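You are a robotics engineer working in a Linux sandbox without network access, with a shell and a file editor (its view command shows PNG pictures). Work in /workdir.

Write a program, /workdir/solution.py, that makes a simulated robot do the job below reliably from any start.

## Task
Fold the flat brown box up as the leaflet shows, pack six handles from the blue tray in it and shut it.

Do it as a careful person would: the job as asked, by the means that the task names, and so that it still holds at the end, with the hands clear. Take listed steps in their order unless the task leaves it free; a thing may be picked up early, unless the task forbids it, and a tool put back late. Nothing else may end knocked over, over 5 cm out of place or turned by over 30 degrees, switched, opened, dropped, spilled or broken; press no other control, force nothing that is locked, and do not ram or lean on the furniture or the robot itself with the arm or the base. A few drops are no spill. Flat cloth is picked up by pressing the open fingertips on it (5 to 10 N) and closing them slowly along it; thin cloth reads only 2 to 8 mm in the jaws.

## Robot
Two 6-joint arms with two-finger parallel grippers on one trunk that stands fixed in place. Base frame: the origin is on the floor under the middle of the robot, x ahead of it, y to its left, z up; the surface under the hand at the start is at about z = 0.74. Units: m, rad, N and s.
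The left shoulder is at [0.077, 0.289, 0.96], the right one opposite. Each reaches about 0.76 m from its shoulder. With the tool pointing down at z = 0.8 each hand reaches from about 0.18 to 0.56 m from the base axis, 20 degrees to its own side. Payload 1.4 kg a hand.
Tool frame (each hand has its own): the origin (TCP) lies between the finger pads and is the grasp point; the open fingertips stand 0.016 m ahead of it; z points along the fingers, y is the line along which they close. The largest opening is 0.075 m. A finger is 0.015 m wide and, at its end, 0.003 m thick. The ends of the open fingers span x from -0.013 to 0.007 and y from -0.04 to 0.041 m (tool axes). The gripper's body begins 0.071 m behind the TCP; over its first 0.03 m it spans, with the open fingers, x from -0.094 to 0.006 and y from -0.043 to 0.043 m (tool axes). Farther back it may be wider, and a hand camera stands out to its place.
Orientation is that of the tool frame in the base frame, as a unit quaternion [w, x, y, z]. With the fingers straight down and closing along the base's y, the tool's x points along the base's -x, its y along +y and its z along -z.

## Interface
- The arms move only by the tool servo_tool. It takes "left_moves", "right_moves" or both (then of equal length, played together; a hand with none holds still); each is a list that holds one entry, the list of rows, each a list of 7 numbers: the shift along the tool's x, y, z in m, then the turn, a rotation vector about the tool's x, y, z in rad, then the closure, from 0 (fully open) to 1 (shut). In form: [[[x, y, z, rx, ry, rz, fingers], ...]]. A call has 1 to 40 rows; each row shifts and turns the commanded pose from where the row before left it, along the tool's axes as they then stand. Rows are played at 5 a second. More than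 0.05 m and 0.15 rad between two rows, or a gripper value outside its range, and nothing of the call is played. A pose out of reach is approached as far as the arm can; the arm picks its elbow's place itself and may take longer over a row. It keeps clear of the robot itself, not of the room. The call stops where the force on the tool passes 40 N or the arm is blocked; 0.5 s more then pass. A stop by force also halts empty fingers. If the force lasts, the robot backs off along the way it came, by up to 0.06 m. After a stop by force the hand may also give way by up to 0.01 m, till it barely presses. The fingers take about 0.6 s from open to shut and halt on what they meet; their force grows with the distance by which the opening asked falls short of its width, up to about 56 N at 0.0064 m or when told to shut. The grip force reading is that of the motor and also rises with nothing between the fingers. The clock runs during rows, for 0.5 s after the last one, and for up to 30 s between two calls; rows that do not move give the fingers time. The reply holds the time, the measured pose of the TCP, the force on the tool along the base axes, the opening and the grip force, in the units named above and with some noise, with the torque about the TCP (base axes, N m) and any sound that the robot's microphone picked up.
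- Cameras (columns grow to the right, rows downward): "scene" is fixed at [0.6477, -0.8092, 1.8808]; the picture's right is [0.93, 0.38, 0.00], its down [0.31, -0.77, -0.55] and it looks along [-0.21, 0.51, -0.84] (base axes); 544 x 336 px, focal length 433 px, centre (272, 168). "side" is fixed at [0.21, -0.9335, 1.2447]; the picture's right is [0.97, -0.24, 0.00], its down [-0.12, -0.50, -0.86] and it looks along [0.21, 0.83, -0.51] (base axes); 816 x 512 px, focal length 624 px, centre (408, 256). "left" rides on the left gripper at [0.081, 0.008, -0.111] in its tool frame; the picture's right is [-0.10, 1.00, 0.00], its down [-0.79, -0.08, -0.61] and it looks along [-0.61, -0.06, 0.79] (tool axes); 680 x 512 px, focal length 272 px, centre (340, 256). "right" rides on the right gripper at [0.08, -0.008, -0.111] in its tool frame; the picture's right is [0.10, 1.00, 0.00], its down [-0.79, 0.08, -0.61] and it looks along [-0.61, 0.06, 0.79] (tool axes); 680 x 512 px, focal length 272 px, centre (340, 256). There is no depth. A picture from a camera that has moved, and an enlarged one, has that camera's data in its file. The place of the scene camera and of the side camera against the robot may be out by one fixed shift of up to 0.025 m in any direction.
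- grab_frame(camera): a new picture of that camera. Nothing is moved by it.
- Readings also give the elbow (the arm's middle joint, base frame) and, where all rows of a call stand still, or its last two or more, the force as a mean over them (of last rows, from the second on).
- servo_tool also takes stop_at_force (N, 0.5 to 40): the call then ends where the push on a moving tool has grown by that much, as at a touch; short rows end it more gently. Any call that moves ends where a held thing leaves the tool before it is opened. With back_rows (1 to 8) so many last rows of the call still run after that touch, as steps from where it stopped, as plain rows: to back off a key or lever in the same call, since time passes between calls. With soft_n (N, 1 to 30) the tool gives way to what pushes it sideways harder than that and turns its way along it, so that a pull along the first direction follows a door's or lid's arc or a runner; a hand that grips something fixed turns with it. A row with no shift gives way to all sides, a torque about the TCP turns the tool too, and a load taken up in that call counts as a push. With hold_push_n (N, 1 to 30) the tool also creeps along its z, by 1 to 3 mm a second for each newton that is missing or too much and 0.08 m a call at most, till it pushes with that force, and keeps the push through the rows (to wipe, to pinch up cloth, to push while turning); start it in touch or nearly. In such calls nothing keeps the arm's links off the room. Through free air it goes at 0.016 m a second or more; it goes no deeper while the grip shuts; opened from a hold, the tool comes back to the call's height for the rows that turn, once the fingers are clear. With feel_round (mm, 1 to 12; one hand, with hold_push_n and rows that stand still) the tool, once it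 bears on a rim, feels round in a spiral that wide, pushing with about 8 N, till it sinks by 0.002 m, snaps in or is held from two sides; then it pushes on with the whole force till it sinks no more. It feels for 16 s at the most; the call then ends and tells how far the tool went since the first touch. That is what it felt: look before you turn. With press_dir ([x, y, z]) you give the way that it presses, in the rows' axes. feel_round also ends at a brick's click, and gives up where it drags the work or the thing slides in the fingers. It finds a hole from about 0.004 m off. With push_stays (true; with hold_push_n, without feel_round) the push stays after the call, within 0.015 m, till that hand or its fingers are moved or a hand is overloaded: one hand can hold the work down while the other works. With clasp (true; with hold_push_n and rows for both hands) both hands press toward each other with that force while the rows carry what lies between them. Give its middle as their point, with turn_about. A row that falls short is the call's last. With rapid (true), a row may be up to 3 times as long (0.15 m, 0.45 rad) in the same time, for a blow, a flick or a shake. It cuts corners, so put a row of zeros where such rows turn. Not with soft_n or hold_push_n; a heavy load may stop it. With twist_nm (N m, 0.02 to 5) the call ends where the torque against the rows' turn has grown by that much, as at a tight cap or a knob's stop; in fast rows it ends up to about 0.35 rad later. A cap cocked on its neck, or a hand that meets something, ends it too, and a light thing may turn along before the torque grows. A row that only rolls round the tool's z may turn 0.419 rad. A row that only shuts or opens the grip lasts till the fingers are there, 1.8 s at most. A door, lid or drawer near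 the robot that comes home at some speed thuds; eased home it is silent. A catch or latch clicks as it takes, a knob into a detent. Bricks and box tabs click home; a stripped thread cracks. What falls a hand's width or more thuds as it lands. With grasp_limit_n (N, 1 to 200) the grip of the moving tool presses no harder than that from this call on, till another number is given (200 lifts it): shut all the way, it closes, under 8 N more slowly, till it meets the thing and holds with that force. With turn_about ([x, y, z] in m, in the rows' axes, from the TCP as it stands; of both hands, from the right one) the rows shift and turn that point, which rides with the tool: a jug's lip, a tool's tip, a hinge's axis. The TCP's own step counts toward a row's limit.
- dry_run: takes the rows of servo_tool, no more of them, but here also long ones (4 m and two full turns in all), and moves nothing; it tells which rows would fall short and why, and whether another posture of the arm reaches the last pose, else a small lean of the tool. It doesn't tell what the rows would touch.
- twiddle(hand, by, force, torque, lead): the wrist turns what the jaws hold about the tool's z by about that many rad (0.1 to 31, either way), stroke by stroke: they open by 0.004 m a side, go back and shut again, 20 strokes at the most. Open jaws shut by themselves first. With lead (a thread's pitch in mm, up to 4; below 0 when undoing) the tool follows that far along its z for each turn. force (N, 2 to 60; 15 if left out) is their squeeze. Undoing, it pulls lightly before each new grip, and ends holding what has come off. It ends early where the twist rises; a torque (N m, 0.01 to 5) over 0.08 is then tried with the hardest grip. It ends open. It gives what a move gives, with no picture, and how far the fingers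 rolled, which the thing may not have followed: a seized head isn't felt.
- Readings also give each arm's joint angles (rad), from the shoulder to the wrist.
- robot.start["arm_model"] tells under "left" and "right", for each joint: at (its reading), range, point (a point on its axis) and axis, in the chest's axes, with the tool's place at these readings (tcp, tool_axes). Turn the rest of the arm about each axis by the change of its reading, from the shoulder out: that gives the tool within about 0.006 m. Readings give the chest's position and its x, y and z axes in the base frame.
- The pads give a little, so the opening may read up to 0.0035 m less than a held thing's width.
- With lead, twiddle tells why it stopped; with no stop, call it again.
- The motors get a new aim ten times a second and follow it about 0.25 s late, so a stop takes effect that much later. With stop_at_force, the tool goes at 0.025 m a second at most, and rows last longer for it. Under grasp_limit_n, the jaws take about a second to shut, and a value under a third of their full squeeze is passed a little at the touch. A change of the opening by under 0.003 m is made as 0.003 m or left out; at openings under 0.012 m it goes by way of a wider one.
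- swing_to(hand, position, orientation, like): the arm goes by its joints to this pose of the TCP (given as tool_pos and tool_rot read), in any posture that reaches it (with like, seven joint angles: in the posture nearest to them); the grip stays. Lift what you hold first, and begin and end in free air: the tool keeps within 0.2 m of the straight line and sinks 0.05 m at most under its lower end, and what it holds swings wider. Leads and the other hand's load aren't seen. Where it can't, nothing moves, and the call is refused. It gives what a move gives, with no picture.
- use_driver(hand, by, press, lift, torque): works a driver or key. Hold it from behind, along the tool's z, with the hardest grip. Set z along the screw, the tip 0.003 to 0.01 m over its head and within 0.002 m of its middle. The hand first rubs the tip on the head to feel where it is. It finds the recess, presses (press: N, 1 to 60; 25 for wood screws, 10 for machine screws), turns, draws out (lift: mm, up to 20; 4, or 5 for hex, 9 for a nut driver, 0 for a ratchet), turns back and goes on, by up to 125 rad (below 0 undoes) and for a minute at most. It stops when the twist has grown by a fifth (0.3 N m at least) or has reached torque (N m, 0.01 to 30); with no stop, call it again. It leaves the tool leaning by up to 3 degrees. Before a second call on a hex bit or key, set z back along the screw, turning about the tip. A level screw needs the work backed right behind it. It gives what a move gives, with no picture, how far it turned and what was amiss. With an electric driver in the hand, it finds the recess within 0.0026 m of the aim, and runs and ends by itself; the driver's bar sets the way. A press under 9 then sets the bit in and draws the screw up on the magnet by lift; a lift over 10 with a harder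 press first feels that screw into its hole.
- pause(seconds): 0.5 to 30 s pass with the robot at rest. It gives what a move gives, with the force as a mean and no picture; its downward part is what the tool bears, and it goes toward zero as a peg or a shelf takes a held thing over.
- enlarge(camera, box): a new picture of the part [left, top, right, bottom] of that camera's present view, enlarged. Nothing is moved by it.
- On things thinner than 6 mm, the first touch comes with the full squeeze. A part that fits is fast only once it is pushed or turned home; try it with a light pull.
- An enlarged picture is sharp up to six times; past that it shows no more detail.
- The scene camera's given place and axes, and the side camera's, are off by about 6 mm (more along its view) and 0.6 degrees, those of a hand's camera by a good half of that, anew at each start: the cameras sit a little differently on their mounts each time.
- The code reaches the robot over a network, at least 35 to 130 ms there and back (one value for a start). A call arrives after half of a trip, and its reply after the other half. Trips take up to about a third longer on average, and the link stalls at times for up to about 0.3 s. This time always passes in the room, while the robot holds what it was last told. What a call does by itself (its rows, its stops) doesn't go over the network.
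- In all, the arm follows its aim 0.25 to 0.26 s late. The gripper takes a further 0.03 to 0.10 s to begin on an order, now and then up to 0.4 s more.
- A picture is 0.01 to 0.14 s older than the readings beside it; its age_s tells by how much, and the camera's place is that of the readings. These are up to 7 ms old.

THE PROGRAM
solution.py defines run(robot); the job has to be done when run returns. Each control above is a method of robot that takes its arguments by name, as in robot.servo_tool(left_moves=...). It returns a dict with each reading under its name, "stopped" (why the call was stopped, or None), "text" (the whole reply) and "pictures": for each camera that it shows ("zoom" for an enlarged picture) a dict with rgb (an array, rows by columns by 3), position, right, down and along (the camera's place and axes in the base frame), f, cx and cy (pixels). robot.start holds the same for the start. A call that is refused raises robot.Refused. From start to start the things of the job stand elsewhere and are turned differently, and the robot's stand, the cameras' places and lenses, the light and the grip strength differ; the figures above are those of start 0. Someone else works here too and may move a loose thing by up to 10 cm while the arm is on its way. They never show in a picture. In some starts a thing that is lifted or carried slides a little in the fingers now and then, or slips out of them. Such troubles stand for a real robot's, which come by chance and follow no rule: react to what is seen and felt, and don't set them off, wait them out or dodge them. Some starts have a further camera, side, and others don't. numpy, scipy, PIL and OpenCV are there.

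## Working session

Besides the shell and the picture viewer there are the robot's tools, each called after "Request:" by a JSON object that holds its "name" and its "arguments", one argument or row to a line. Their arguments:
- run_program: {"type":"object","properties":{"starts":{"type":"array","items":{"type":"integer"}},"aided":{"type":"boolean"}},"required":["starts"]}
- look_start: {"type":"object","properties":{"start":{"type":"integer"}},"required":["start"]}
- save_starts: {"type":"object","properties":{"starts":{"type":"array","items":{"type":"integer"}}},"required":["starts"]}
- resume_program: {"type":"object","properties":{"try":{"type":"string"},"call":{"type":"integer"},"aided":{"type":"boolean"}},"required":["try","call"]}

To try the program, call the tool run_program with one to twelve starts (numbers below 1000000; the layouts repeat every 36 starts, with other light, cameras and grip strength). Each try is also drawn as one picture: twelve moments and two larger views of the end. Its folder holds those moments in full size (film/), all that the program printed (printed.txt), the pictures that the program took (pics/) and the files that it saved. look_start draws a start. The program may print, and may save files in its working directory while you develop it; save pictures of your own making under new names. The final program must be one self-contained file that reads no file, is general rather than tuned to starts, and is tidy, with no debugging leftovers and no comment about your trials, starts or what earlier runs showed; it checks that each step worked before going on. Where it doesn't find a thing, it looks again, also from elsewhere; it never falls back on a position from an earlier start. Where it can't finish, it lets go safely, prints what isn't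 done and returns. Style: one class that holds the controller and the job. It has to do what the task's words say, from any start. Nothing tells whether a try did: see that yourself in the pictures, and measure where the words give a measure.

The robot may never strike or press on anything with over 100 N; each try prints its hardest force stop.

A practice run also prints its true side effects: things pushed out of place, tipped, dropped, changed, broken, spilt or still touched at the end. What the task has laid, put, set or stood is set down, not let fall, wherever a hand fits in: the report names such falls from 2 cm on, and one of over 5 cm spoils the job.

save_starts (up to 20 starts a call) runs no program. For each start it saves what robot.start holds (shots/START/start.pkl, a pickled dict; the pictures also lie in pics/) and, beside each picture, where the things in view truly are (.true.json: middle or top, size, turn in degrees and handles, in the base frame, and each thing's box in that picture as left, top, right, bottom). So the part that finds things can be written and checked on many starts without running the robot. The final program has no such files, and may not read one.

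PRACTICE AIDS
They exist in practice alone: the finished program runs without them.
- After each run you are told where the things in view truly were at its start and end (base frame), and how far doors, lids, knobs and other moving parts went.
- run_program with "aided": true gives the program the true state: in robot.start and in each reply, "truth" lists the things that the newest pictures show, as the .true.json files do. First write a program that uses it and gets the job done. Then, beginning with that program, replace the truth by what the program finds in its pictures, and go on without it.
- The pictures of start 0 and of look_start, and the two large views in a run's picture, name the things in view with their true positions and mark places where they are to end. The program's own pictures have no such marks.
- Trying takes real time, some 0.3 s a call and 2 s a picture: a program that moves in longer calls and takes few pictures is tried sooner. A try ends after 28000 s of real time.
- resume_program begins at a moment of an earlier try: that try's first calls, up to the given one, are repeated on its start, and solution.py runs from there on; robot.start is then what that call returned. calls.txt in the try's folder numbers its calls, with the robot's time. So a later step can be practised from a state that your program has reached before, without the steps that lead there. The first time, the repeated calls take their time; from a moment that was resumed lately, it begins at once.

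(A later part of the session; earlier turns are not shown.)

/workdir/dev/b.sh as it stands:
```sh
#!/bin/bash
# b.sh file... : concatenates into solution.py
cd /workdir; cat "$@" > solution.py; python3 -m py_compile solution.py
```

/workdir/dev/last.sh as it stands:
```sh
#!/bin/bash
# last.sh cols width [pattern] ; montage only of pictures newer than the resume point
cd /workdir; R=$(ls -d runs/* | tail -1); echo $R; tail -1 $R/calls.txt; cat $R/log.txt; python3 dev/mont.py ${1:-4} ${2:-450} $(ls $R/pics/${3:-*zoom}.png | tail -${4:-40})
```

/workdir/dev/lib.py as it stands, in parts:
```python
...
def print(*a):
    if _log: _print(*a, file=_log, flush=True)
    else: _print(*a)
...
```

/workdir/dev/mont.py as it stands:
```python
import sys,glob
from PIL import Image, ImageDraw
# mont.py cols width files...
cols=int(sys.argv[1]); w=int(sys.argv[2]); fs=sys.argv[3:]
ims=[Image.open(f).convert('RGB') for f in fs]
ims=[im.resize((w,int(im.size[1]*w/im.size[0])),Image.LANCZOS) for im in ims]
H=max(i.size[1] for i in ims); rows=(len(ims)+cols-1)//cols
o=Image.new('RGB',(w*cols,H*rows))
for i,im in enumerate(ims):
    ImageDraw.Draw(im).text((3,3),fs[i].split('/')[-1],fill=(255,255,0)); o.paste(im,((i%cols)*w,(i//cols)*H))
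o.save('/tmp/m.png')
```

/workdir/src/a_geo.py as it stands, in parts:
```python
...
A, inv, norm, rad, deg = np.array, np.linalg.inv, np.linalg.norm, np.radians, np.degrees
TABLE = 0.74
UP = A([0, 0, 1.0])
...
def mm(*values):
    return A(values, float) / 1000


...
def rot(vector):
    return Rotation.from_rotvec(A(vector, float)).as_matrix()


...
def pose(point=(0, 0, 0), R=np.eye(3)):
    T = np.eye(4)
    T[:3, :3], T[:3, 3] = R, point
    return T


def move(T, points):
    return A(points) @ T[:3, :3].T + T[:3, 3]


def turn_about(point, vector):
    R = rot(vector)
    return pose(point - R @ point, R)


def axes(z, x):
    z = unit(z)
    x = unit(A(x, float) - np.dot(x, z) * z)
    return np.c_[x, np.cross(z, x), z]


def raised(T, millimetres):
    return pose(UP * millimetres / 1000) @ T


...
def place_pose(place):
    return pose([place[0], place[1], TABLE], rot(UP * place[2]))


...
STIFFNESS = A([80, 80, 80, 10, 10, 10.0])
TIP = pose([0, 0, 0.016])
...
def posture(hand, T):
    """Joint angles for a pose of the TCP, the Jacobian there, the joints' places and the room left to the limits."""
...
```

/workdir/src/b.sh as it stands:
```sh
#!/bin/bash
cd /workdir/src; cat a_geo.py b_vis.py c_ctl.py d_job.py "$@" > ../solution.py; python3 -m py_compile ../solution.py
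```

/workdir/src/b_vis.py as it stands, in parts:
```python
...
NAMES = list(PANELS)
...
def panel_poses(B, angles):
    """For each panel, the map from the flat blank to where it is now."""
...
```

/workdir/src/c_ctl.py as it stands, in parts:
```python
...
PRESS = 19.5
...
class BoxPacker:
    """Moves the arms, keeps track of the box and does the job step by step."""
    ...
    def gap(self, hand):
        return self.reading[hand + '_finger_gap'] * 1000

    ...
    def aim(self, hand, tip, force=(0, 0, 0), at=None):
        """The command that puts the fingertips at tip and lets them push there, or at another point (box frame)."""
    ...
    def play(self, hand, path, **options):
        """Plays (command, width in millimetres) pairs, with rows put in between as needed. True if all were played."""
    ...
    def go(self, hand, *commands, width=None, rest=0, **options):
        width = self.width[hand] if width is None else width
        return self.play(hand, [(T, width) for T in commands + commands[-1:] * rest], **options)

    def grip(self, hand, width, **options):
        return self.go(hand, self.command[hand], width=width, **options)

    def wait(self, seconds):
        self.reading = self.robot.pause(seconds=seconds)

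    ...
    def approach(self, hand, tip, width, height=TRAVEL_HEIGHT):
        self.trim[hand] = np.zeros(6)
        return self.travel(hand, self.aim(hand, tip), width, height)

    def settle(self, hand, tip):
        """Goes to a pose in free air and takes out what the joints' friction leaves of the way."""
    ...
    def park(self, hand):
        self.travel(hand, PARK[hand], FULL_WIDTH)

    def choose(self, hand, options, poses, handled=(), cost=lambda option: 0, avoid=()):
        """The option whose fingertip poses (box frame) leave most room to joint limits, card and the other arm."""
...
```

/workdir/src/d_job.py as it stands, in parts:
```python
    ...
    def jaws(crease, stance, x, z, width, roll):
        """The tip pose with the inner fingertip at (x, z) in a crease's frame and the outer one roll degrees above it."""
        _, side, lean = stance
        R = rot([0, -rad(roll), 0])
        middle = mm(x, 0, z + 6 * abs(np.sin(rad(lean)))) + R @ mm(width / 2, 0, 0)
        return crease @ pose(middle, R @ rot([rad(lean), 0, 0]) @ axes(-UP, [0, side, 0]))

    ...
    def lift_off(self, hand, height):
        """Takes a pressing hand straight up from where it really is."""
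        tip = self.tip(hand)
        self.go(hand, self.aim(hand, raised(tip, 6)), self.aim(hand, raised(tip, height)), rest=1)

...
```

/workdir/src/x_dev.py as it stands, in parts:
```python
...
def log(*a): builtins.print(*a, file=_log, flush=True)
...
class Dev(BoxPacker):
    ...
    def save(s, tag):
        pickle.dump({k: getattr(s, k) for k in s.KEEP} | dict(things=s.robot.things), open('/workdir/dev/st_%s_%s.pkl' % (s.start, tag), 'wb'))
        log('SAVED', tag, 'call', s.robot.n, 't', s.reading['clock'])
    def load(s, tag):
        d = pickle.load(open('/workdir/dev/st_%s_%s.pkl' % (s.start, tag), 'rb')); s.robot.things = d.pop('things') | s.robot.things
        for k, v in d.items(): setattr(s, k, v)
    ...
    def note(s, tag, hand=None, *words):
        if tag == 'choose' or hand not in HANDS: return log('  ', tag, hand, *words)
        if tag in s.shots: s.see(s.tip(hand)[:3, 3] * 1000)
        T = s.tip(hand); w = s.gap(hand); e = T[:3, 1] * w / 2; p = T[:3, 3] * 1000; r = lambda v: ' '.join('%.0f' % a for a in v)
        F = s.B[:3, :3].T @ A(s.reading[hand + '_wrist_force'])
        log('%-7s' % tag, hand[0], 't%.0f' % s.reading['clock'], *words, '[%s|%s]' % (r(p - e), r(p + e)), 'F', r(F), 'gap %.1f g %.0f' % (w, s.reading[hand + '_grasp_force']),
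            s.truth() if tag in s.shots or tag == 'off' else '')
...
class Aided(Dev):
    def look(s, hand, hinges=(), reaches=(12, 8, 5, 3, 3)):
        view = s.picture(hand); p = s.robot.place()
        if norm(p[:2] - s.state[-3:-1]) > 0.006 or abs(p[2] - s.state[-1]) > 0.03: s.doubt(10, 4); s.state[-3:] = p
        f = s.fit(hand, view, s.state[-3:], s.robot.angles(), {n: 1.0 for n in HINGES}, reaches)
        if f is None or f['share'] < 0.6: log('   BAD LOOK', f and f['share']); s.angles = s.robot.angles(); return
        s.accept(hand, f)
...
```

View /workdir/start0/pics/000_side.png

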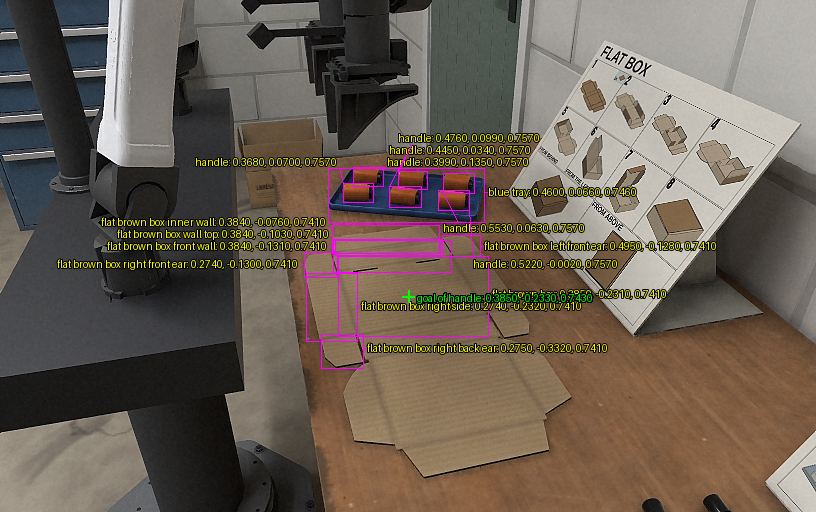

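```bash
cd /workdir; cat runs/032_start5/log.txt; cat runs/031_start5/log.txt | tail -40; ls shots/5/pics; python3 -c "
import json;d=json.load(open('shots/5/pics/000_scene.true.json'))
for t in (d if isinstance(d,list) else d.get('things',d)): print(t)" | cut -c1-330
```

```text
   choose right (0, 1, 0) room 0.62 free 6
planted r t412 inner [-1 113 1|-1 184 -2] F 2 2 20 gap 70.8 g 0 
shut    r t414 inner slack -1.8 [-0 114 1|-1 177 -2] F -3 1 20 gap 63.2 g 11 
over    r t417 inner top 40 [-0 115 2|-1 183 20] F 3 2 16 gap 70.0 g 0 
off     r t419 inner [-2 115 58|-2 183 76] F 2 1 0 gap 70.4 g 0 box 418 -168 20 t0 rim=3 fs=83 ns=83 ffe=88 nfe=91 fbe=90 nbe=82
   NOTE 215 left hand out of reach, approached as far as the arm can: row 11 (row 11: joint 6 at its end (1 is at the shoulder); short by 0.001 m and 0.087 rad)
cal [ 0.1 -1.8  2.3  3.1  3.2  0.6] [ 12. -12.  -4.] [ 0.1 -0.3 -0.3  1.3  1.9 -1.5]
   choose right ((-20, -30), (0, -20), 180) room 0.61 free 8
pinned  r t446 [-20 -32 1|-20 -32 1] F -1 -1 18 gap 0.0 g 0 
SAVED pinned call 219 t 446.1
   choose left (0, -1, 0) room 0.11 free 17
lift    l t461 [-2 188 5|-2 188 5] F -1 1 1 gap 0.0 g 43 box 418 -168 20 t0 rim=3 fs=83 ns=83 ffe=88 nfe=91 fbe=90 nbe=82
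lift    l t462 [-1 177 6|-1 177 6] F -0 0 0 gap 0.0 g 43 box 418 -168 20 t0 rim=3 fs=83 ns=83 ffe=88 nfe=91 fbe=90 nbe=82
lift    l t464 [-1 174 9|-1 174 9] F 0 0 -1 gap 0.0 g 44 box 418 -168 20 t0 rim=3 fs=83 ns=83 ffe=88 nfe=91 fbe=90 nbe=82
lift    l t465 [1 161 27|1 161 27] F 1 1 -1 gap 0.0 g 43 box 418 -168 20 t0 rim=3 fs=83 ns=83 ffe=88 nfe=91 fbe=90 nbe=82
lift    l t466 [2 136 43|2 136 43] F -0 2 -1 gap 0.0 g 43 box 418 -168 20 t0 rim=3 fs=83 ns=83 ffe=88 nfe=91 fbe=90 nbe=82
lift    l t467 [3 102 65|3 102 65] F -1 2 2 gap 0.0 g 44 box 418 -168 20 t0 rim=3 fs=83 ns=83 ffe=88 nfe=91 fbe=90 nbe=82
lift    l t468 [3 69 80|3 69 80] F -1 0 -0 gap 0.0 g 43 box 418 -168 20 t0 rim=3 fs=83 ns=83 ffe=88 nfe=91 fbe=90 nbe=82
lift    l t469 [1 40 88|1 40 88] F -1 1 0 gap 0.0 g 44 box 418 -168 20 t0 rim=3 fs=83 ns=83 ffe=88 nfe=91 fbe=90 nbe=82
lift    l t470 [-0 19 90|-0 19 90] F -1 2 -0 gap 0.0 g 43 box 418 -168 20 t0 rim=3 fs=83 ns=83 ffe=88 nfe=91 fbe=90 nbe=82
roll    l t477 20 [-1 45 86|-1 45 86] F 1 1 -1 gap 0.0 g 44 box 418 -168 20 t0 rim=3 fs=83 ns=83 ffe=88 nfe=91 fbe=90 nbe=82
roll    l t479 40 [-2 55 82|-3 41 89] F -1 2 0 gap 15.6 g 0 box 418 -168 20 t0 rim=3 fs=83 ns=83 ffe=88 nfe=91 fbe=90 nbe=82
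roll    l t480 60 [-5 74 60|-6 34 77] F 2 -3 -0 gap 43.6 g 0 box 418 -168 20 t0 rim=3 fs=83 ns=83 ffe=88 nfe=91 fbe=90 nbe=82
roll    l t482 80 [-7 84 36|-8 40 52] F -2 6 1 gap 46.8 g 0 box 418 -168 20 t0 rim=3 fs=83 ns=83 ffe=88 nfe=91 fbe=90 nbe=82
roll    l t484 100 [-11 89 18|-11 44 32] F -1 3 1 gap 46.8 g 0 box 418 -168 20 t0 rim=3 fs=83 ns=83 ffe=88 nfe=91 fbe=90 nbe=82
roll    l t485 120 [-11 88 8|-11 49 16] F -1 3 1 gap 39.6 g 0 box 418 -168 20 t0 rim=3 fs=83 ns=83 ffe=88 nfe=91 fbe=90 nbe=82
roll    l t487 140 [-10 84 5|-10 53 8] F -1 6 1 gap 31.6 g 0 box 418 -168 20 t0 rim=3 fs=83 ns=83 ffe=88 nfe=91 fbe=90 nbe=82
roll    l t488 160 [-7 79 4|-8 57 5] F -0 3 0 gap 22.0 g 0 box 418 -168 20 t0 rim=3 fs=83 ns=83 ffe=88 nfe=91 fbe=90 nbe=82
roll    l t490 180 [-5 76 6|-5 67 6] F 0 3 -1 gap 9.2 g 0 box 418 -168 20 t0 rim=3 fs=83 ns=83 ffe=88 nfe=91 fbe=90 nbe=82
clamp   l t493 [-5 72 5|-5 72 5] F 0 -1 -0 gap 0.4 g 56 box 418 -168 20 t0 rim=3 fs=83 ns=83 ffe=88 nfe=89 fbe=90 nbe=82
clamp   l t494 [-5 87 5|-5 57 5] F 1 -2 1 gap 30.4 g 0 box 418 -168 20 t0 rim=3 fs=83 ns=83 ffe=88 nfe=89 fbe=90 nbe=82
off     l t496 [-5 88 76|-6 58 76] F -0 1 -2 gap 30.4 g 0 box 418 -167 20 t0 rim=3 fs=83 ns=83 ffe=88 nfe=89 fbe=90 nbe=82
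   choose right 0 room 0.10 free 231
pinch   r t244 far front ear [87 110 22|90 110 22] F -1 -2 0 gap 2.4 g 35 
over    r t255 far front ear [70 41 21|68 42 21] F -2 0 15 gap 2.4 g 35 
off     r t260 far front ear [51 69 80|56 94 80] F 1 0 -1 gap 25.2 g 0 box 407 -193 15 t0 fs=83 ns=83 ffe=78
   choose right 0 room 0.24 free 291
pinch   r t266 far front ear [52 80 26|52 82 26] F 1 0 2 gap 2.4 g 34 
over    r t277 far front ear [69 42 20|67 43 20] F -1 1 15 gap 2.4 g 35 
off     r t282 far front ear [49 69 80|55 93 80] F 0 1 -1 gap 25.2 g 0 box 424 -206 27 t0 fs=83 ns=83 ffe=78
   choose right 0 room 0.26 free 289
pinch   r t288 far front ear [52 82 29|52 84 29] F 7 -1 1 gap 2.0 g 56 
over    r t299 far front ear [69 41 22|67 42 22] F -1 1 15 gap 2.4 g 36 
off     r t304 far front ear [48 61 81|49 87 81] F -2 -0 -2 gap 25.2 g 0 box 425 -208 29 t0 fs=83 ns=83 ffe=88
   choose right 0 room 0.69 free 268
pinch   r t313 near front ear [-89 111 22|-91 111 22] F -0 1 0 gap 2.4 g 34 
over    r t324 near front ear [-73 35 19|-71 36 19] F 2 2 14 gap 2.4 g 35 
   BAD LOOK 0.4741864982923373
off     r t329 near front ear [-53 60 80|-53 85 80] F 0 0 0 gap 25.2 g 0 box 422 -210 29 t0 fs=83 ns=83 ffe=88 nfe=91
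   choose right 0 room 0.12 free 389
pinch   r t340 far back ear [87 -110 19|85 -110 19] F 2 -0 0 gap 2.4 g 35 
over    r t350 far back ear [66 -37 18|68 -36 18] F -0 0 15 gap 2.4 g 35 
off     r t357 far back ear [55 -98 80|47 -74 80] F -2 0 -1 gap 25.2 g 0 box 436 -178 11 t0 fs=83 ns=83 ffe=88 nfe=91 fbe=72
   choose right -12 room 0.49 free 360
pinch   r t363 far back ear [52 -84 26|51 -82 27] F 0 -0 1 gap 2.4 g 34 
over    r t374 far back ear [68 -36 20|70 -35 20] F 1 0 15 gap 2.4 g 34 
off     r t380 far back ear [47 -85 83|47 -60 83] F -0 0 -1 gap 25.2 g 0 box 435 -176 11 t0 fs=83 ns=83 ffe=88 nfe=91 fbe=90
   choose right 0 room 0.83 free 361
pinch   r t389 near back ear [-90 -111 23|-88 -111 23] F 1 -0 0 gap 2.4 g 34 
over    r t400 near back ear [-69 -35 21|-71 -34 21] F 2 -2 16 gap 2.4 g 37 
off     r t405 near back ear [-52 -90 79|-48 -65 79] F -1 1 0 gap 25.2 g 0 box 418 -169 19 t0 fs=83 ns=83 ffe=88 nfe=91 fbe=90 nbe=82
SAVED ears call 203 t 404.6
000_left.json
000_left.png
000_left.true.json
000_right.json
000_right.png
000_right.true.json
000_scene.json
000_scene.png
000_scene.true.json
000_side.json
000_side.png
000_side.true.json
{'name': 'flat brown box', 'centre': [0.43, -0.17, 0.741], 'size': [0.173, 0.153, 0.003], 'yaw': 180.0, 'tilt': 0, 'foot_top_z': [0.74, 0.743], 'box': [264, 143, 371, 221]}
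{'name': 'handle', 'centre': [0.514, 0.126, 0.757], 'size': [0.028, 0.052, 0.028], 'yaw': -80.0, 'tilt': 2, 'foot_top_z': [0.742, 0.772], 'box': [280, 83, 295, 94]}
{'name': 'flat brown box inside', 'top': [0.43, -0.172, 0.743], 'size': [0.146, 0.116], 'yaw': 180.0}
{'name': 'handle', 'centre': [0.333, 0.162, 0.757], 'size': [0.028, 0.052, 0.028], 'yaw': -74.0, 'tilt': 2, 'foot_top_z': [0.742, 0.772], 'box': [203, 89, 225, 108]}
{'name': 'handle', 'centre': [0.499, 0.197, 0.757], 'size': [0.028, 0.052, 0.028], 'yaw': -70.0, 'tilt': 2, 'foot_top_z': [0.742, 0.772]}
{'name': 'handle', 'centre': [0.416, 0.179, 0.757], 'size': [0.028, 0.052, 0.028], 'yaw': -81.0, 'tilt': 2, 'foot_top_z': [0.742, 0.772], 'box': [231, 79, 252, 94]}
{'name': 'handle', 'centre': [0.431, 0.109, 0.757], 'size': [0.028, 0.052, 0.028], 'yaw': -73.0, 'tilt': 2, 'foot_top_z': [0.742, 0.772], 'box': [248, 94, 255, 108]}
{'name': 'handle', 'centre': [0.348, 0.091, 0.757], 'size': [0.028, 0.052, 0.028], 'yaw': -84.0, 'tilt': 2, 'foot_top_z': [0.742, 0.772], 'box': [219, 104, 242, 122]}
{'name': 'flat brown box right front ear', 'centre': [0.32, -0.067, 0.741], 'handles': [[0.324, -0.044, 0.741]], 'moves': 'turns', 'axis': [1.0, 0.0, 0.0], 'pivot': [0.319, -0.096, 0.741], 'now': -0.0, 'shut_open': [90.0, 0.0], 'box': [238, 153, 263, 177]}
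{'name': 'flat brown box right side', 'centre': [0.319, -0.17, 0.741], 'moves': 'turns', 'axis': [0.0, 1.0, 0.0], 'pivot': [0.344, -0.17, 0.741], 'now': 0.0, 'shut_open': [90.0, 0.0], 'box': [244, 170, 298, 229]}
{'name': 'flat brown box front wall', 'centre': [0.43, -0.069, 0.741], 'moves': 'turns', 'axis': [1.0, 0.0, 0.0], 'pivot': [0.43, -0.093, 0.741], 'now': -0.0, 'shut_open': [90.0, 0.0], 'box': [254, 130, 331, 169]}
{'name': 'flat brown box wall top', 'centre': [0.43, -0.042, 0.741], 'moves': 'turns', 'axis': [1.0, 0.0, 0.0], 'pivot': [0.43, -0.045, 0.741], 'now': -0.0, 'shut_open': [90.0, 0.0], 'box': [254, 130, 319, 154]}
{'name': 'flat brown box inner wall', 'centre': [0.43, -0.015, 0.741], 'handles': [[0.43, 0.001, 0.741]], 'moves': 'turns', 'axis': [1.0, 0.0, 0.0], 'pivot': [0.43, -0.038, 0.741], 'now': 0.0, 'shut_open': [90.0, 0.0], 'box': [247, 118, 318, 152]}
{'name': 'flat brown box right back ear', 'centre': [0.319, -0.27, 0.741], 'handles': [[0.324, -0.29, 0.741]], 'moves': 'turns', 'axis': [-1.0, 0.0, 0.0], 'pivot': [0.319, -0.243, 0.741], 'now': 0.0, 'shut_open': [90.0, 0.0], 'box': [278, 220, 311, 248]}
{'name': 'flat brown box back wall', 'centre': [0.43, -0.271, 0.741], 'moves': 'turns', 'axis': [-1.0, 0.0, 0.0], 'pivot': [0.43, -0.246, 0.741], 'now': -0.0, 'shut_open': [90.0, 0.0], 'box': [299, 189, 386, 239]}
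{'name': 'flat brown box left front ear', 'centre': [0.541, -0.068, 0.741], 'handles': [[0.531, -0.045, 0.741]], 'moves': 'turns', 'axis': [1.0, 0.0, 0.0], 'pivot': [0.541, -0.097, 0.741], 'now': -0.0, 'shut_open': [90.0, 0.0], 'box': [320, 124, 349, 144]}
```

```bash
cd /workdir/src; cat > e2.py <<'EOF'
@guard
def run(robot):
    d = Aided(robot); d.load('ears'); d.robot.n=203
    d.shots=('st',)
    hand='right'; stance=(0,1,0)
    for inset, length, sq in ((18,48.5,4),(6,45,4)):
        hv = 128 if length>46 else 131.5
        cr = pose(mm(0,hv,0), rot(UP*rad(90)))
        span=lambda fold, roll: inset*np.cos(rad(roll))+length*np.cos(rad(fold-roll))+1.4*np.sin(rad(fold-roll))
        place=lambda w, roll, z=2.8: d.jaws(cr, stance, -inset, z, w, roll)
        press=lambda w, roll, force=PRESS, squeeze=0: (d.aim(hand, place(w,roll), cr[:3,:3]@[-force/14,0,-force], move(cr, mm(-inset,0,2.8))), w-squeeze)
        op=min(75,span(0,-2)+7)
        d.approach(hand, place(op,-2,40), op, TABLE+.08); d.look(hand); d.settle(hand, place(op,-2,9))
        d.play(hand, [(d.aim(hand, place(op,-2,z)), op) for z in (6,3,0,-3,-5)] + [press(op,-2,f) for f in (7,13,PRESS,PRESS)])
        d.play(hand, [press(span(0,-2),-2,squeeze=4)]*3, grasp_limit_n=12); d.note('st',hand)
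        slack=d.gap(hand)-span(0,-2)
        held = length*np.sin(rad(2))+inset*np.sin(rad(2))
        car=lambda roll: roll+deg(np.arcsin((held+inset*np.sin(rad(roll)))/length))
        for a,b in ((-2,6),(6,14),(14,22)):
            d.play(hand,[press(span(car(r),r)+slack,r,squeeze=sq) for r in np.linspace(a,b,4)[1:]]); d.note('st',hand,b)
        d.wait(3)
        d.play(hand,[press(op,r,16) for r in (20,14)]); d.lift_off(hand,50); d.note('st',hand)
EOF
./b.sh x_dev.py e2.py
```

```text
(no output)
```

Request:
{"name": "resume_program", "arguments": {
  "try": "031_start5",
  "call": 203,
  "aided": true
}}

```text
start 5: the program ran to its end; ended at 446 s after 36 calls; force stops 0; side effects: none; picture: runs/033_start5/film.png
truly, at the start (base frame, m): flat brown box middle [0.43, -0.17, 0.741], turned 180.0 degrees; handle middle [0.514, 0.126, 0.757], turned -80.0 degrees; flat brown box inside top [0.43, -0.172, 0.743], turned 180.0 degrees; handle middle [0.333, 0.162, 0.757], turned -74.0 degrees; handle middle [0.499, 0.197, 0.757], turned -70.0 degrees; handle middle [0.416, 0.179, 0.757], turned -81.0 degrees; handle middle [0.431, 0.109, 0.757], turned -73.0 degrees; handle middle [0.348, 0.091, 0.757], turned -84.0 degrees; flat brown box right front ear middle [0.32, -0.067, 0.741], turned to -0.0 degrees (shut 90.0, open 0.0); flat brown box right side middle [0.319, -0.17, 0.741], turned to 0.0 degrees (shut 90.0, open 0.0); flat brown box front wall middle [0.43, -0.069, 0.741], turned to -0.0 degrees (shut 90.0, open 0.0); flat brown box wall top middle [0.43, -0.042, 0.741], turned to -0.0 degrees (shut 90.0, open 0.0); flat brown box inner wall middle [0.43, -0.015, 0.741], turned to 0.0 degrees (shut 90.0, open 0.0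); flat brown box right back ear middle [0.319, -0.27, 0.741], turned to 0.0 degrees (shut 90.0, open 0.0); flat brown box back wall middle [0.43, -0.271, 0.741], turned to -0.0 degrees (shut 90.0, open 0.0); flat brown box left front ear middle [0.541, -0.068, 0.741], turned to -0.0 degrees (shut 90.0, open 0.0)
truly, at the end (base frame, m): flat brown box middle [0.42, -0.172, 0.742], turned -161.0 degrees; handle middle [0.514, 0.126, 0.757], turned -80.0 degrees; flat brown box inside top [0.42, -0.173, 0.743], turned -161.0 degrees; handle middle [0.333, 0.162, 0.757], turned -74.0 degrees; handle middle [0.499, 0.197, 0.757], turned -70.0 degrees; handle middle [0.416, 0.179, 0.757], turned -81.0 degrees; handle middle [0.431, 0.109, 0.757], turned -73.0 degrees; handle middle [0.348, 0.091, 0.757], turned -84.0 degrees; flat brown box inner wall middle [0.368, -0.025, 0.743], turned to -0.4 degrees (shut 90.0, open 0.0); flat brown box wall top middle [0.377, -0.051, 0.742], turned to 2.8 degrees (shut 90.0, open 0.0); flat brown box front wall middle [0.386, -0.077, 0.742], turned to -0.3 degrees (shut 90.0, open 0.0); flat brown box left front ear middle [0.452, -0.082, 0.769], turned to 87.6 degrees (shut 90.0, open 0.0); flat brown box right front ear middle [0.339, -0.123, 0.769], turned to 90.6 degrees (shut 90.0, open 0.0); flat brown box right side middle [0.335, -0.201, 0.766], turned to 83.1 degrees (shut 90.0, open 0.0); flat brown box left side middle [0.504, -0.142, 0.766], turned to 83.3 degrees (shut 90.0, open 0.0); blue tray middle [0.423, 0.144, 0.746], turned -78.0 degrees
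truly, parts that move: flat brown box right front ear turns from 90 (shut) to 0 (open) degrees: -0 at the start, -0 to 90.8 on the way, 90.6 at the end; flat brown box right side turns from 90 (shut) to 0 (open) degrees: 0 at the start, 0 to 83.3 on the way, 83.1 at the end; flat brown box front wall turns from 90 (shut) to 0 (open) degrees: -0 at the start, -0.3 to 0.7 on the way, -0.3 at the end; flat brown box wall top turns from 90 (shut) to 0 (open) degrees: -0 at the start, -0 to 13 on the way, 2.8 at the end; flat brown box inner wall turns from 90 (shut) to 0 (open) degrees: 0 at the start, -0.8 to 12.6 on the way, -0.4 at the end; flat brown box right back ear turns from 90 (shut) to 0 (open) degrees: 0 at the start, 0 to 81.9 on the way, 81.9 at the end; flat brown box back wall turns from 90 (shut) to 0 (open) degrees: -0 at the start, -0 to -0 on the way, 0 at the end; flat brown box left front ear turns from 90 (shut) to 0 (open) degrees: -0 at the start, -0 to 88 on the way, 87.6 at the end
```

```bash
cd /workdir; bash dev/last.sh 5 380 '*zoom' 10
```

```text
runs/033_start5
239 446.3 s enlarge
st      r t414 [1 111 1|1 177 -2] F -1 -0 19 gap 66.4 g 15 box 418 -168 19 t0 fs=83 ns=83 ffe=88 nfe=91 fbe=90 nbe=82
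st      r t416 6 [0 110 1|1 175 8] F -1 3 21 gap 65.6 g 12 box 418 -168 19 t0 rim=6 inner=6 fs=83 ns=83 ffe=88 nfe=91 fbe=90 nbe=82
st      r t417 14 [1 110 1|1 173 16] F 2 2 19 gap 64.8 g 8 box 418 -168 19 t0 rim=12 inner=11 fs=83 ns=83 ffe=87 nfe=91 fbe=90 nbe=82
   NOTE 216 stopped in row 3 (right hand): the held thing left the tool; the commanded pose is now the measured one
st      r t420 22 [-2 119 7|-1 173 30] F 1 -0 1 gap 58.8 g 0 box 419 -169 19 t0 rim=2 fs=83 ns=83 ffe=88 nfe=91 fbe=90 nbe=82
st      r t426 [2 106 43|2 178 60] F 0 0 0 gap 74.0 g 0 box 419 -171 19 t0 rim=3 fs=83 ns=83 ffe=88 nfe=91 fbe=90 nbe=82
st      r t435 [1 124 1|1 175 -1] F 0 2 19 gap 51.2 g 11 box 419 -170 19 t0 rim=3 fs=83 ns=83 ffe=88 nfe=91 fbe=90 nbe=82
st      r t437 6 [1 123 1|1 174 5] F 2 3 19 gap 51.2 g 10 box 419 -170 19 t0 rim=7 inner=3 fs=83 ns=83 ffe=88 nfe=91 fbe=90 nbe=82
st      r t438 14 [1 122 1|1 172 12] F 2 4 18 gap 50.8 g 8 box 419 -170 19 t0 rim=11 inner=7 fs=83 ns=83 ffe=88 nfe=91 fbe=90 nbe=82
st      r t440 22 [1 124 1|1 168 18] F -1 1 18 gap 47.6 g 5 box 420 -171 19 t0 rim=13 inner=13 fs=83 ns=83 ffe=88 nfe=91 fbe=90 nbe=82
st      r t446 [0 128 52|0 184 67] F -0 -1 -2 gap 58.4 g 0 box 420 -172 19 t0 rim=3 fs=83 ns=83 ffe=88 nfe=91 fbe=90 nbe=82
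```

View /tmp/m.png

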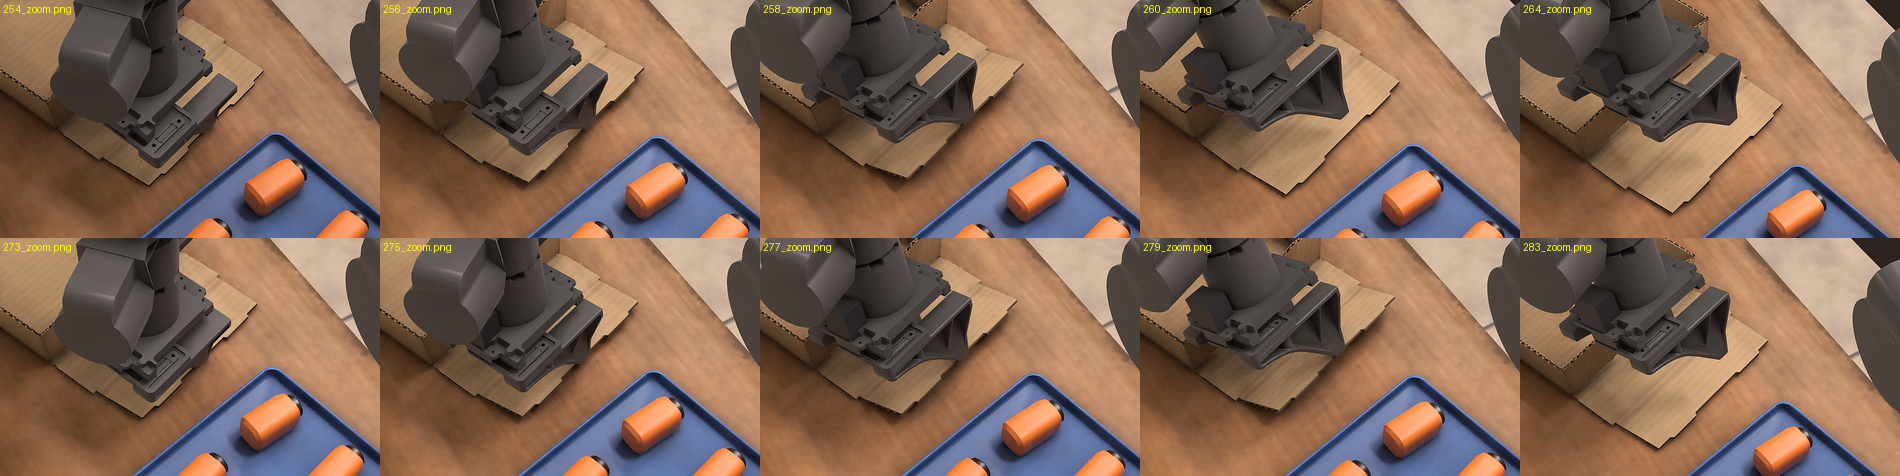

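```bash
cd /workdir/src; cat > e2.py <<'EOF'
@guard
def run(robot):
    d = Aided(robot); d.load('pinned'); d.robot.n=219
    d.shots=('st',)
    hand='left'
    def step(stance, x, z, roll, fx=0, fz=0, width=60):
        crease = d.crease('front', stance[0])
        tip = d.jaws(crease, stance, x-width*np.cos(rad(roll)), z-width*np.sin(rad(roll)), width, roll)
        return tip, crease[:3,:3]@[fx,0,fz], move(crease, mm(x,0,z)), width
    R=-35
    key=[(103,12,R),(103,5,R),(103,1.5,R),(103,1.5,R,0,-2),(102,1.5,R,-3,-3),(100.5,1.5,R,-6,-3),(100.5,1.5,R,-6,-1),(100,6,R,-5,0),(98,14,R,-4,.5),(93,26,R,-3,1),(84,38,R,-2.5,1),(68,44,R,-2.5,1.5),(48,44,R,-3,1.5),(30,43,R,-4.5,1.5),(15,43,R,-6,1),(3,43,R,-7,0)]
    stance = d.choose(hand, list(itertools.product((0,), (1, -1), (0, -12, 12, -24, 24))), lambda o:[step(o,*k)[0] for k in key[::3]],
        ['front', 'rim', 'inner', 'far front ear', 'near front ear'], lambda option: abs(option[2]) / 150)
    run = lambda path, **o: d.play(hand, [(d.aim(hand, *e[:3]), e[3]) for e in path], **o)
    d.approach(hand, raised(step(stance,*key[0])[0], 40), 60); d.look(hand)
    d.settle(hand, step(stance,*key[0])[0])
    run([step(stance,*k) for k in key[1:4]]); d.note('st',hand)
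    for k in key[4:]:
        run([step(stance,*k)]*2); d.note('st',hand,k)
    d.wait(4); d.note('st',hand)
    run([step(stance,*k) for k in [(20,43,R,-3,0),(45,43,R),(75,50,R),(110,80,R),(110,120,R)]]); d.note('st',hand)
    d.save('front')
EOF
./b.sh x_dev.py e2.py
```

```text
(no output)
```

Request:
{"name": "resume_program", "arguments": {
  "try": "032_start5",
  "call": 219,
  "aided": true
}}

```text
start 5: the program ran to its end; ended at 475 s after 35 calls; force stops 0; side effects: flat box is still touched; picture: runs/034_start5/film.png
truly, at the start (base frame, m): flat brown box middle [0.43, -0.17, 0.741], turned 180.0 degrees; handle middle [0.514, 0.126, 0.757], turned -80.0 degrees; flat brown box inside top [0.43, -0.172, 0.743], turned 180.0 degrees; handle middle [0.333, 0.162, 0.757], turned -74.0 degrees; handle middle [0.499, 0.197, 0.757], turned -70.0 degrees; handle middle [0.416, 0.179, 0.757], turned -81.0 degrees; handle middle [0.431, 0.109, 0.757], turned -73.0 degrees; handle middle [0.348, 0.091, 0.757], turned -84.0 degrees; flat brown box right front ear middle [0.32, -0.067, 0.741], turned to -0.0 degrees (shut 90.0, open 0.0); flat brown box right side middle [0.319, -0.17, 0.741], turned to 0.0 degrees (shut 90.0, open 0.0); flat brown box front wall middle [0.43, -0.069, 0.741], turned to -0.0 degrees (shut 90.0, open 0.0); flat brown box wall top middle [0.43, -0.042, 0.741], turned to -0.0 degrees (shut 90.0, open 0.0); flat brown box inner wall middle [0.43, -0.015, 0.741], turned to 0.0 degrees (shut 90.0, open 0.0); flat brown box right back ear middle [0.319, -0.27, 0.741], turned to 0.0 degrees (shut 90.0, open 0.0); flat brown box back wall middle [0.43, -0.271, 0.741], turned to -0.0 degrees (shut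 90.0, open 0.0); flat brown box left front ear middle [0.541, -0.068, 0.741], turned to -0.0 degrees (shut 90.0, open 0.0)
truly, at the end (base frame, m): flat brown box middle [0.418, -0.168, 0.741], turned -160.0 degrees; handle middle [0.514, 0.126, 0.757], turned -80.0 degrees; flat brown box inside top [0.418, -0.169, 0.743], turned -160.0 degrees; handle middle [0.333, 0.162, 0.757], turned -74.0 degrees; handle middle [0.499, 0.197, 0.757], turned -70.0 degrees; handle middle [0.416, 0.179, 0.757], turned -81.0 degrees; handle middle [0.431, 0.109, 0.757], turned -73.0 degrees; handle middle [0.348, 0.091, 0.757], turned -84.0 degrees; flat brown box right back ear middle [0.384, -0.261, 0.768], turned to 81.8 degrees (shut 90.0, open 0.0); flat brown box back wall middle [0.451, -0.263, 0.741], turned to 0.1 degrees (shut 90.0, open 0.0); flat brown box right side middle [0.334, -0.198, 0.765], turned to 83.1 degrees (shut 90.0, open 0.0); flat brown box left back ear middle [0.501, -0.216, 0.768], turned to 90.3 degrees (shut 90.0, open 0.0); flat brown box left side middle [0.502, -0.138, 0.765], turned to 83.3 degrees (shut 90.0, open 0.0); flat brown box right front ear middle [0.337, -0.119, 0.769], turned to 90.7 degrees (shut 90.0, open 0.0); flat brown box left front ear middle [0.45, -0.078, 0.769], turned to 87.6 degrees (shut 90.0, open 0.0); flat brown box front wall middle [0.384, -0.073, 0.742], turned to 0.3 degrees (shut 90.0, open 0.0)
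truly, parts that move: flat brown box right front ear turns from 90 (shut) to 0 (open) degrees: -0 at the start, -0 to 90.8 on the way, 90.7 at the end; flat brown box right side turns from 90 (shut) to 0 (open) degrees: 0 at the start, 0 to 83.3 on the way, 83.1 at the end; flat brown box front wall turns from 90 (shut) to 0 (open) degrees: -0 at the start, -0.1 to 0.7 on the way, 0.3 at the end; flat brown box wall top turns from 90 (shut) to 0 (open) degrees: -0 at the start, -0 to 6.1 on the way, 6.1 at the end; flat brown box inner wall turns from 90 (shut) to 0 (open) degrees: 0 at the start, -1.7 to 1.3 on the way, 1.3 at the end; flat brown box right back ear turns from 90 (shut) to 0 (open) degrees: 0 at the start, 0 to 81.9 on the way, 81.8 at the end; flat brown box back wall turns from 90 (shut) to 0 (open) degrees: -0 at the start, -0 to 0.1 on the way, 0.1 at the end; flat brown box left front ear turns from 90 (shut) to 0 (open) degrees: -0 at the start, -0 to 87.7 on the way, 87.6 at the end
```

```bash
cd /workdir; bash dev/last.sh 5 380 '*zoom' 15
```

```text
runs/034_start5
254 474.5 s enlarge
   choose left (0, 1, 0) room 0.90 free 54
st      l t454 [-0 132 35|-0 181 1] F 0 2 3 gap 60.0 g 0 box 418 -168 20 t0 rim=3 fs=83 ns=83 ffe=88 nfe=91 fbe=90 nbe=82
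st      l t455 (102, 1.5, -35, -3, -3) [0 127 39|1 176 4] F -1 2 1 gap 60.0 g 0 box 418 -168 20 t0 rim=3 fs=83 ns=83 ffe=88 nfe=91 fbe=90 nbe=82
st      l t456 (100.5, 1.5, -35, -6, -3) [1 126 38|1 175 3] F -0 6 1 gap 60.4 g 2 box 418 -168 20 t0 rim=2 inner=-2 fs=83 ns=83 ffe=88 nfe=91 fbe=90 nbe=82
st      l t457 (100.5, 1.5, -35, -6, -1) [1 126 38|2 175 3] F -0 7 1 gap 60.4 g 2 box 418 -168 20 t0 rim=2 inner=-2 fs=83 ns=83 ffe=88 nfe=91 fbe=90 nbe=82
st      l t459 (100, 6, -35, -5, 0) [1 126 39|1 175 4] F -0 5 -1 gap 60.4 g 1 box 418 -168 20 t0 rim=3 fs=83 ns=83 ffe=88 nfe=91 fbe=90 nbe=82
st      l t460 (98, 14, -35, -4, 0.5) [3 112 61|5 158 24] F -1 1 -2 gap 60.0 g 0 box 418 -168 20 t0 rim=6 fs=83 ns=83 ffe=88 nfe=91 fbe=90 nbe=82
st      l t461 (93, 26, -35, -3, 1) [6 103 78|7 149 40] F -1 0 -1 gap 60.0 g 0 box 418 -168 20 t0 rim=6 fs=83 ns=83 ffe=88 nfe=91 fbe=90 nbe=82
st      l t462 (84, 38, -35, -2.5, 1) [3 97 87|3 143 49] F -1 1 0 gap 60.0 g 0 box 418 -168 20 t0 rim=6 fs=83 ns=83 ffe=88 nfe=91 fbe=90 nbe=82
st      l t463 (68, 44, -35, -2.5, 1.5) [5 77 102|6 123 63] F -0 2 0 gap 60.0 g 0 box 418 -168 20 t0 rim=6 fs=83 ns=83 ffe=88 nfe=91 fbe=90 nbe=82
st      l t464 (48, 44, -35, -3, 1.5) [4 55 104|5 101 65] F -1 2 0 gap 60.0 g 0 box 418 -168 20 t0 rim=6 fs=83 ns=83 ffe=88 nfe=91 fbe=90 nbe=82
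st      l t466 (30, 43, -35, -4.5, 1.5) [6 29 114|8 73 73] F -0 0 0 gap 60.0 g 0 box 418 -168 20 t0 rim=6 fs=83 ns=83 ffe=88 nfe=91 fbe=90 nbe=82
st      l t467 (15, 43, -35, -6, 1) [6 8 120|8 51 78] F 1 -1 -1 gap 60.0 g 0 box 418 -168 20 t0 rim=6 fs=83 ns=83 ffe=88 nfe=91 fbe=90 nbe=82
st      l t468 (3, 43, -35, -7, 0) [4 -5 120|7 38 77] F -0 1 0 gap 60.0 g 0 box 418 -168 20 t0 rim=6 fs=83 ns=83 ffe=88 nfe=91 fbe=90 nbe=82
st      l t473 [4 -5 120|7 38 77] F -1 1 0 gap 60.0 g 0 box 418 -168 20 t0 rim=6 fs=83 ns=83 ffe=88 nfe=91 fbe=90 nbe=82
st      l t474 [-2 139 151|-2 188 117] F -1 1 -2 gap 60.0 g 0 box 418 -168 20 t0 rim=6 fs=83 ns=83 ffe=88 nfe=91 fbe=90 nbe=82
SAVED front call 254 t 474.4
```

View /tmp/m.png

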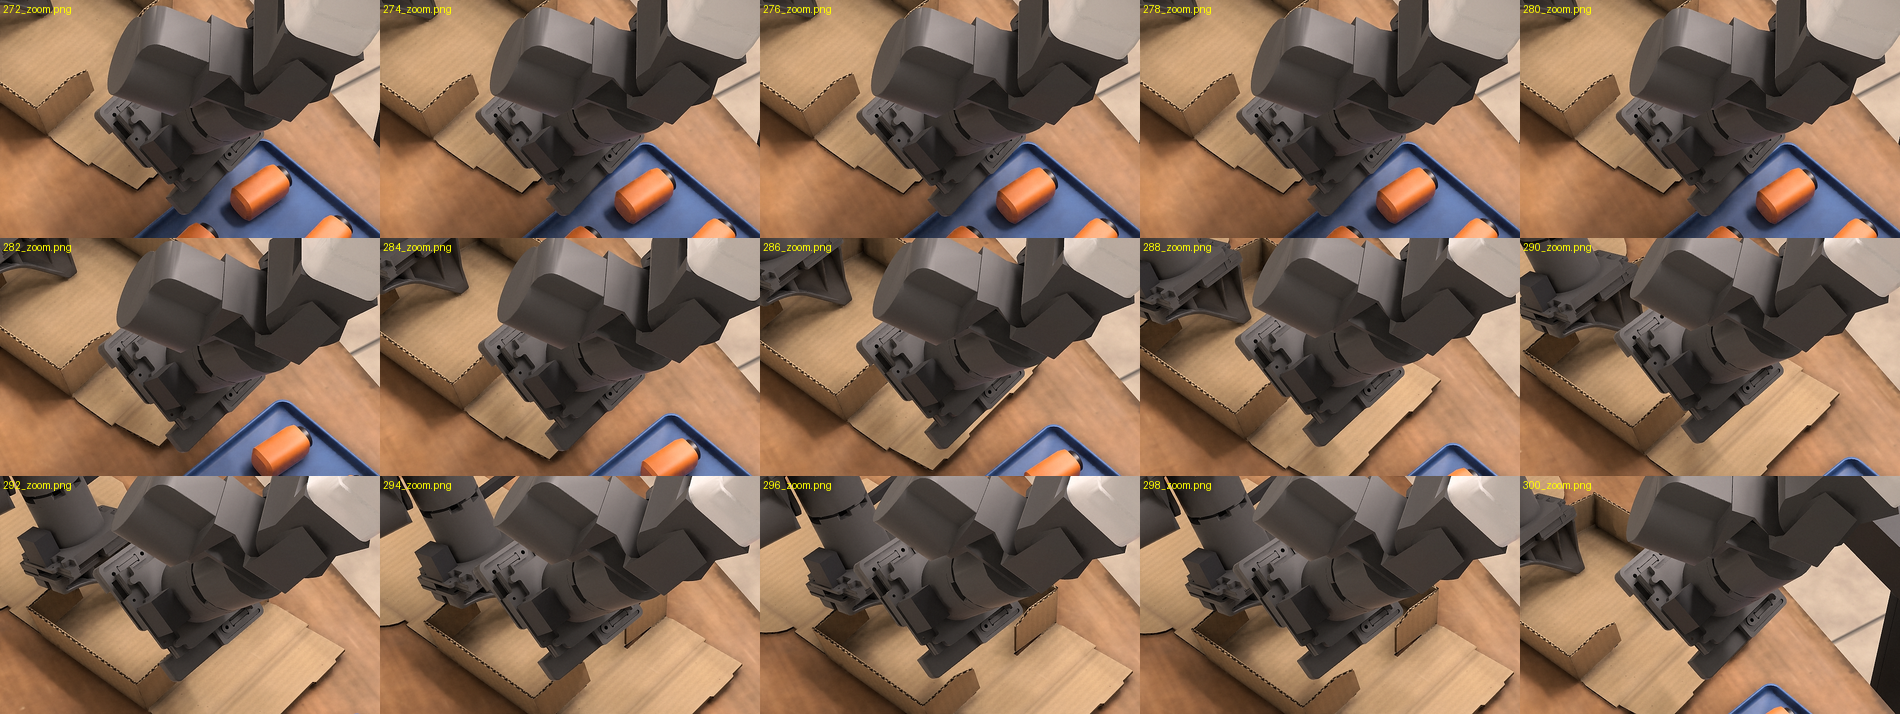

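```bash
cd /workdir; cat > /tmp/c.py <<'EOF'
import sys,pickle; sys.path.insert(0,'/workdir')
exec(open('src/a_geo.py').read()+open('src/b_vis.py').read()+open('src/c_ctl.py').read()+open('src/d_job.py').read())
np.set_printoptions(precision=2,suppress=True)
B=place_pose([.418,-.168,rad(20)])
cr=BoxPacker.crease(None,'front')
for roll in (0,-20,-35,-45):
    T=B@BoxPacker.jaws(cr,(0,1,0),100-60*np.cos(rad(roll)),1.5-60*np.sin(rad(roll)),60,roll)@inv(TIP)
    a=posture('left',T); lever=move(B@cr,mm(100,0,1.5))-T[:3,3]
    Jp=a['J'][:3]+np.cross(a['J'][3:].T,lever).T
    R=(B@cr)[:3,:3]; C=R.T@Jp@np.diag(1/STIFFNESS)@Jp.T@R*1000
    print(roll,deg(a['q']),a['room']); print(C)
EOF
python3 /tmp/c.py
```

```text
0 [-42.07  57.01  71.55  51.44   0.   -62.07] 0.5135671324534994
[[ 8.2   1.29 -0.85]
 [ 1.29  6.48  0.06]
 [-0.85  0.06  2.73]]
-20 [-37.92  42.53 100.78  19.55 -10.47 -59.5 ] 1.020554096199942
[[ 7.72  1.88 -2.97]
 [ 1.88  6.99 -0.68]
 [-2.97 -0.68  3.  ]]
-35 [-34.21  37.75 117.08  -4.42 -19.6  -59.43] 1.0065192208979319
[[ 6.32  1.95 -3.86]
 [ 1.95  7.23 -1.19]
 [-3.86 -1.19  3.8 ]]
-45 [-31.59  37.94 125.7  -21.72 -26.06 -60.72] 0.856138731386427
[[ 5.13  1.83 -3.94]
 [ 1.83  7.27 -1.39]
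 [-3.94 -1.39  4.37]]
```

```bash
cd /workdir/src; cat > e2.py <<'EOF'
def wall_grasp(d, k, v, flip, lean, height=20):
    name = ('far' if k > 0 else 'near') + ' side'
    M = panel_poses(np.eye(4), d.angles)[name]
    R = M[:3,:3] @ rot([0,0,-k*rad(lean)]) @ axes([-k,0,0],[0,flip,0])
    return pose(move(M, mm(k*(86.5+height), v, 1.4)), R)
@guard
def run(robot):
    d = Aided(robot); d.load('ears'); d.robot.n=203
    d.park('right')
    for p, z, x in (((0, 110, 110), [0,-.4,-1], [-1, 0, 0]), ((0, 130, 100), [0, -0.5, -1], [-.3, 1, 0])):
        d.approach('left', pose(mm(*p), axes(z, x)), 75); d.look('left', reaches=(30, 20, 12, 8, 5, 3, 3))
    log('cal', np.round(deg(d.state[:6]), 1), np.round(d.state[6:9] * 1000), np.round(d.local['left'] * 1000, 1))
    d.park('left')
    d.save('leftcal')
    d.shots=('st',)
    opt = d.choose('right', list(itertools.product((1,-1),(-30,),(1,-1),(0,15,25,-15,-25))), lambda o:[wall_grasp(d,*o), raised(wall_grasp(d,*o),50)], NAMES,
        lambda o: abs(o[3])/300, avoid=[pose(mm(0,55,30), axes(-UP,[k,0,0])) for k in (1,-1)])
    G = wall_grasp(d,*opt); k=opt[0]
    d.approach('right', raised(G,50), 30); d.look('right'); d.settle('right', G); d.grip('right',0,grasp_limit_n=50); d.note('st','right')
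    hand='left'
    def step(stance, x, z, roll, fx=0, fz=0, width=0):
        crease = d.crease('front', stance[0])
        tip = d.jaws(crease, stance, x, z, width, roll)
        return tip, crease[:3,:3]@[fx,0,fz], move(crease, mm(x,0,z)), width
    R=-42
    key=[(115,8,R),(100,7,R),(90,8,R),(84,22,R,-.5,.5),(72,32,R,-1,1),(52,38,-38,-2.5,1.2),(32,42,-35,-4,1.2),(16,43,-35,-6,1),(3,43,-35,-7,0)]
    stance = d.choose(hand, list(itertools.product((-k*20,), (1, -1), (0, -12, 12, -24, 24))), lambda o:[step(o,*k)[0] for k in key[::2]],
        ['front', 'rim', 'inner', 'far front ear', 'near front ear'], lambda option: abs(option[2]) / 150)
    run = lambda path, **o: d.play(hand, [(d.aim(hand, *e[:3]), e[3]) for e in path], **o)
    d.approach(hand, raised(step(stance,*key[0])[0], 40), 0); d.look(hand)
    d.settle(hand, step(stance,*key[0])[0])
    d.go('right', d.aim('right', turn_about(mm(0,-330,0),[rad(3.6),0,0])@G), rest=1); d.note('st','right')
    run([step(stance,*k) for k in key[1:3]]); d.note('st',hand)
    d.go('right', *[d.aim('right', raised(G,z)) for z in (12,8,4,0,-4)], *[d.aim('right', G, [0,0,-f]) for f in (8,14,19,19)]); d.note('st','right')
    for k in key[3:]:
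        run([step(stance,*k)]*2); d.note('st',hand,k)
    d.wait(4); d.note('st','right')
    run([step(stance,*k) for k in [(20,43,-35,-3,0),(45,43,R),(75,50,R),(110,80,R),(110,120,R)]]); d.note('st',hand)
    d.save('front')
EOF
./b.sh x_dev.py e2.py
```

```text
(no output)
```

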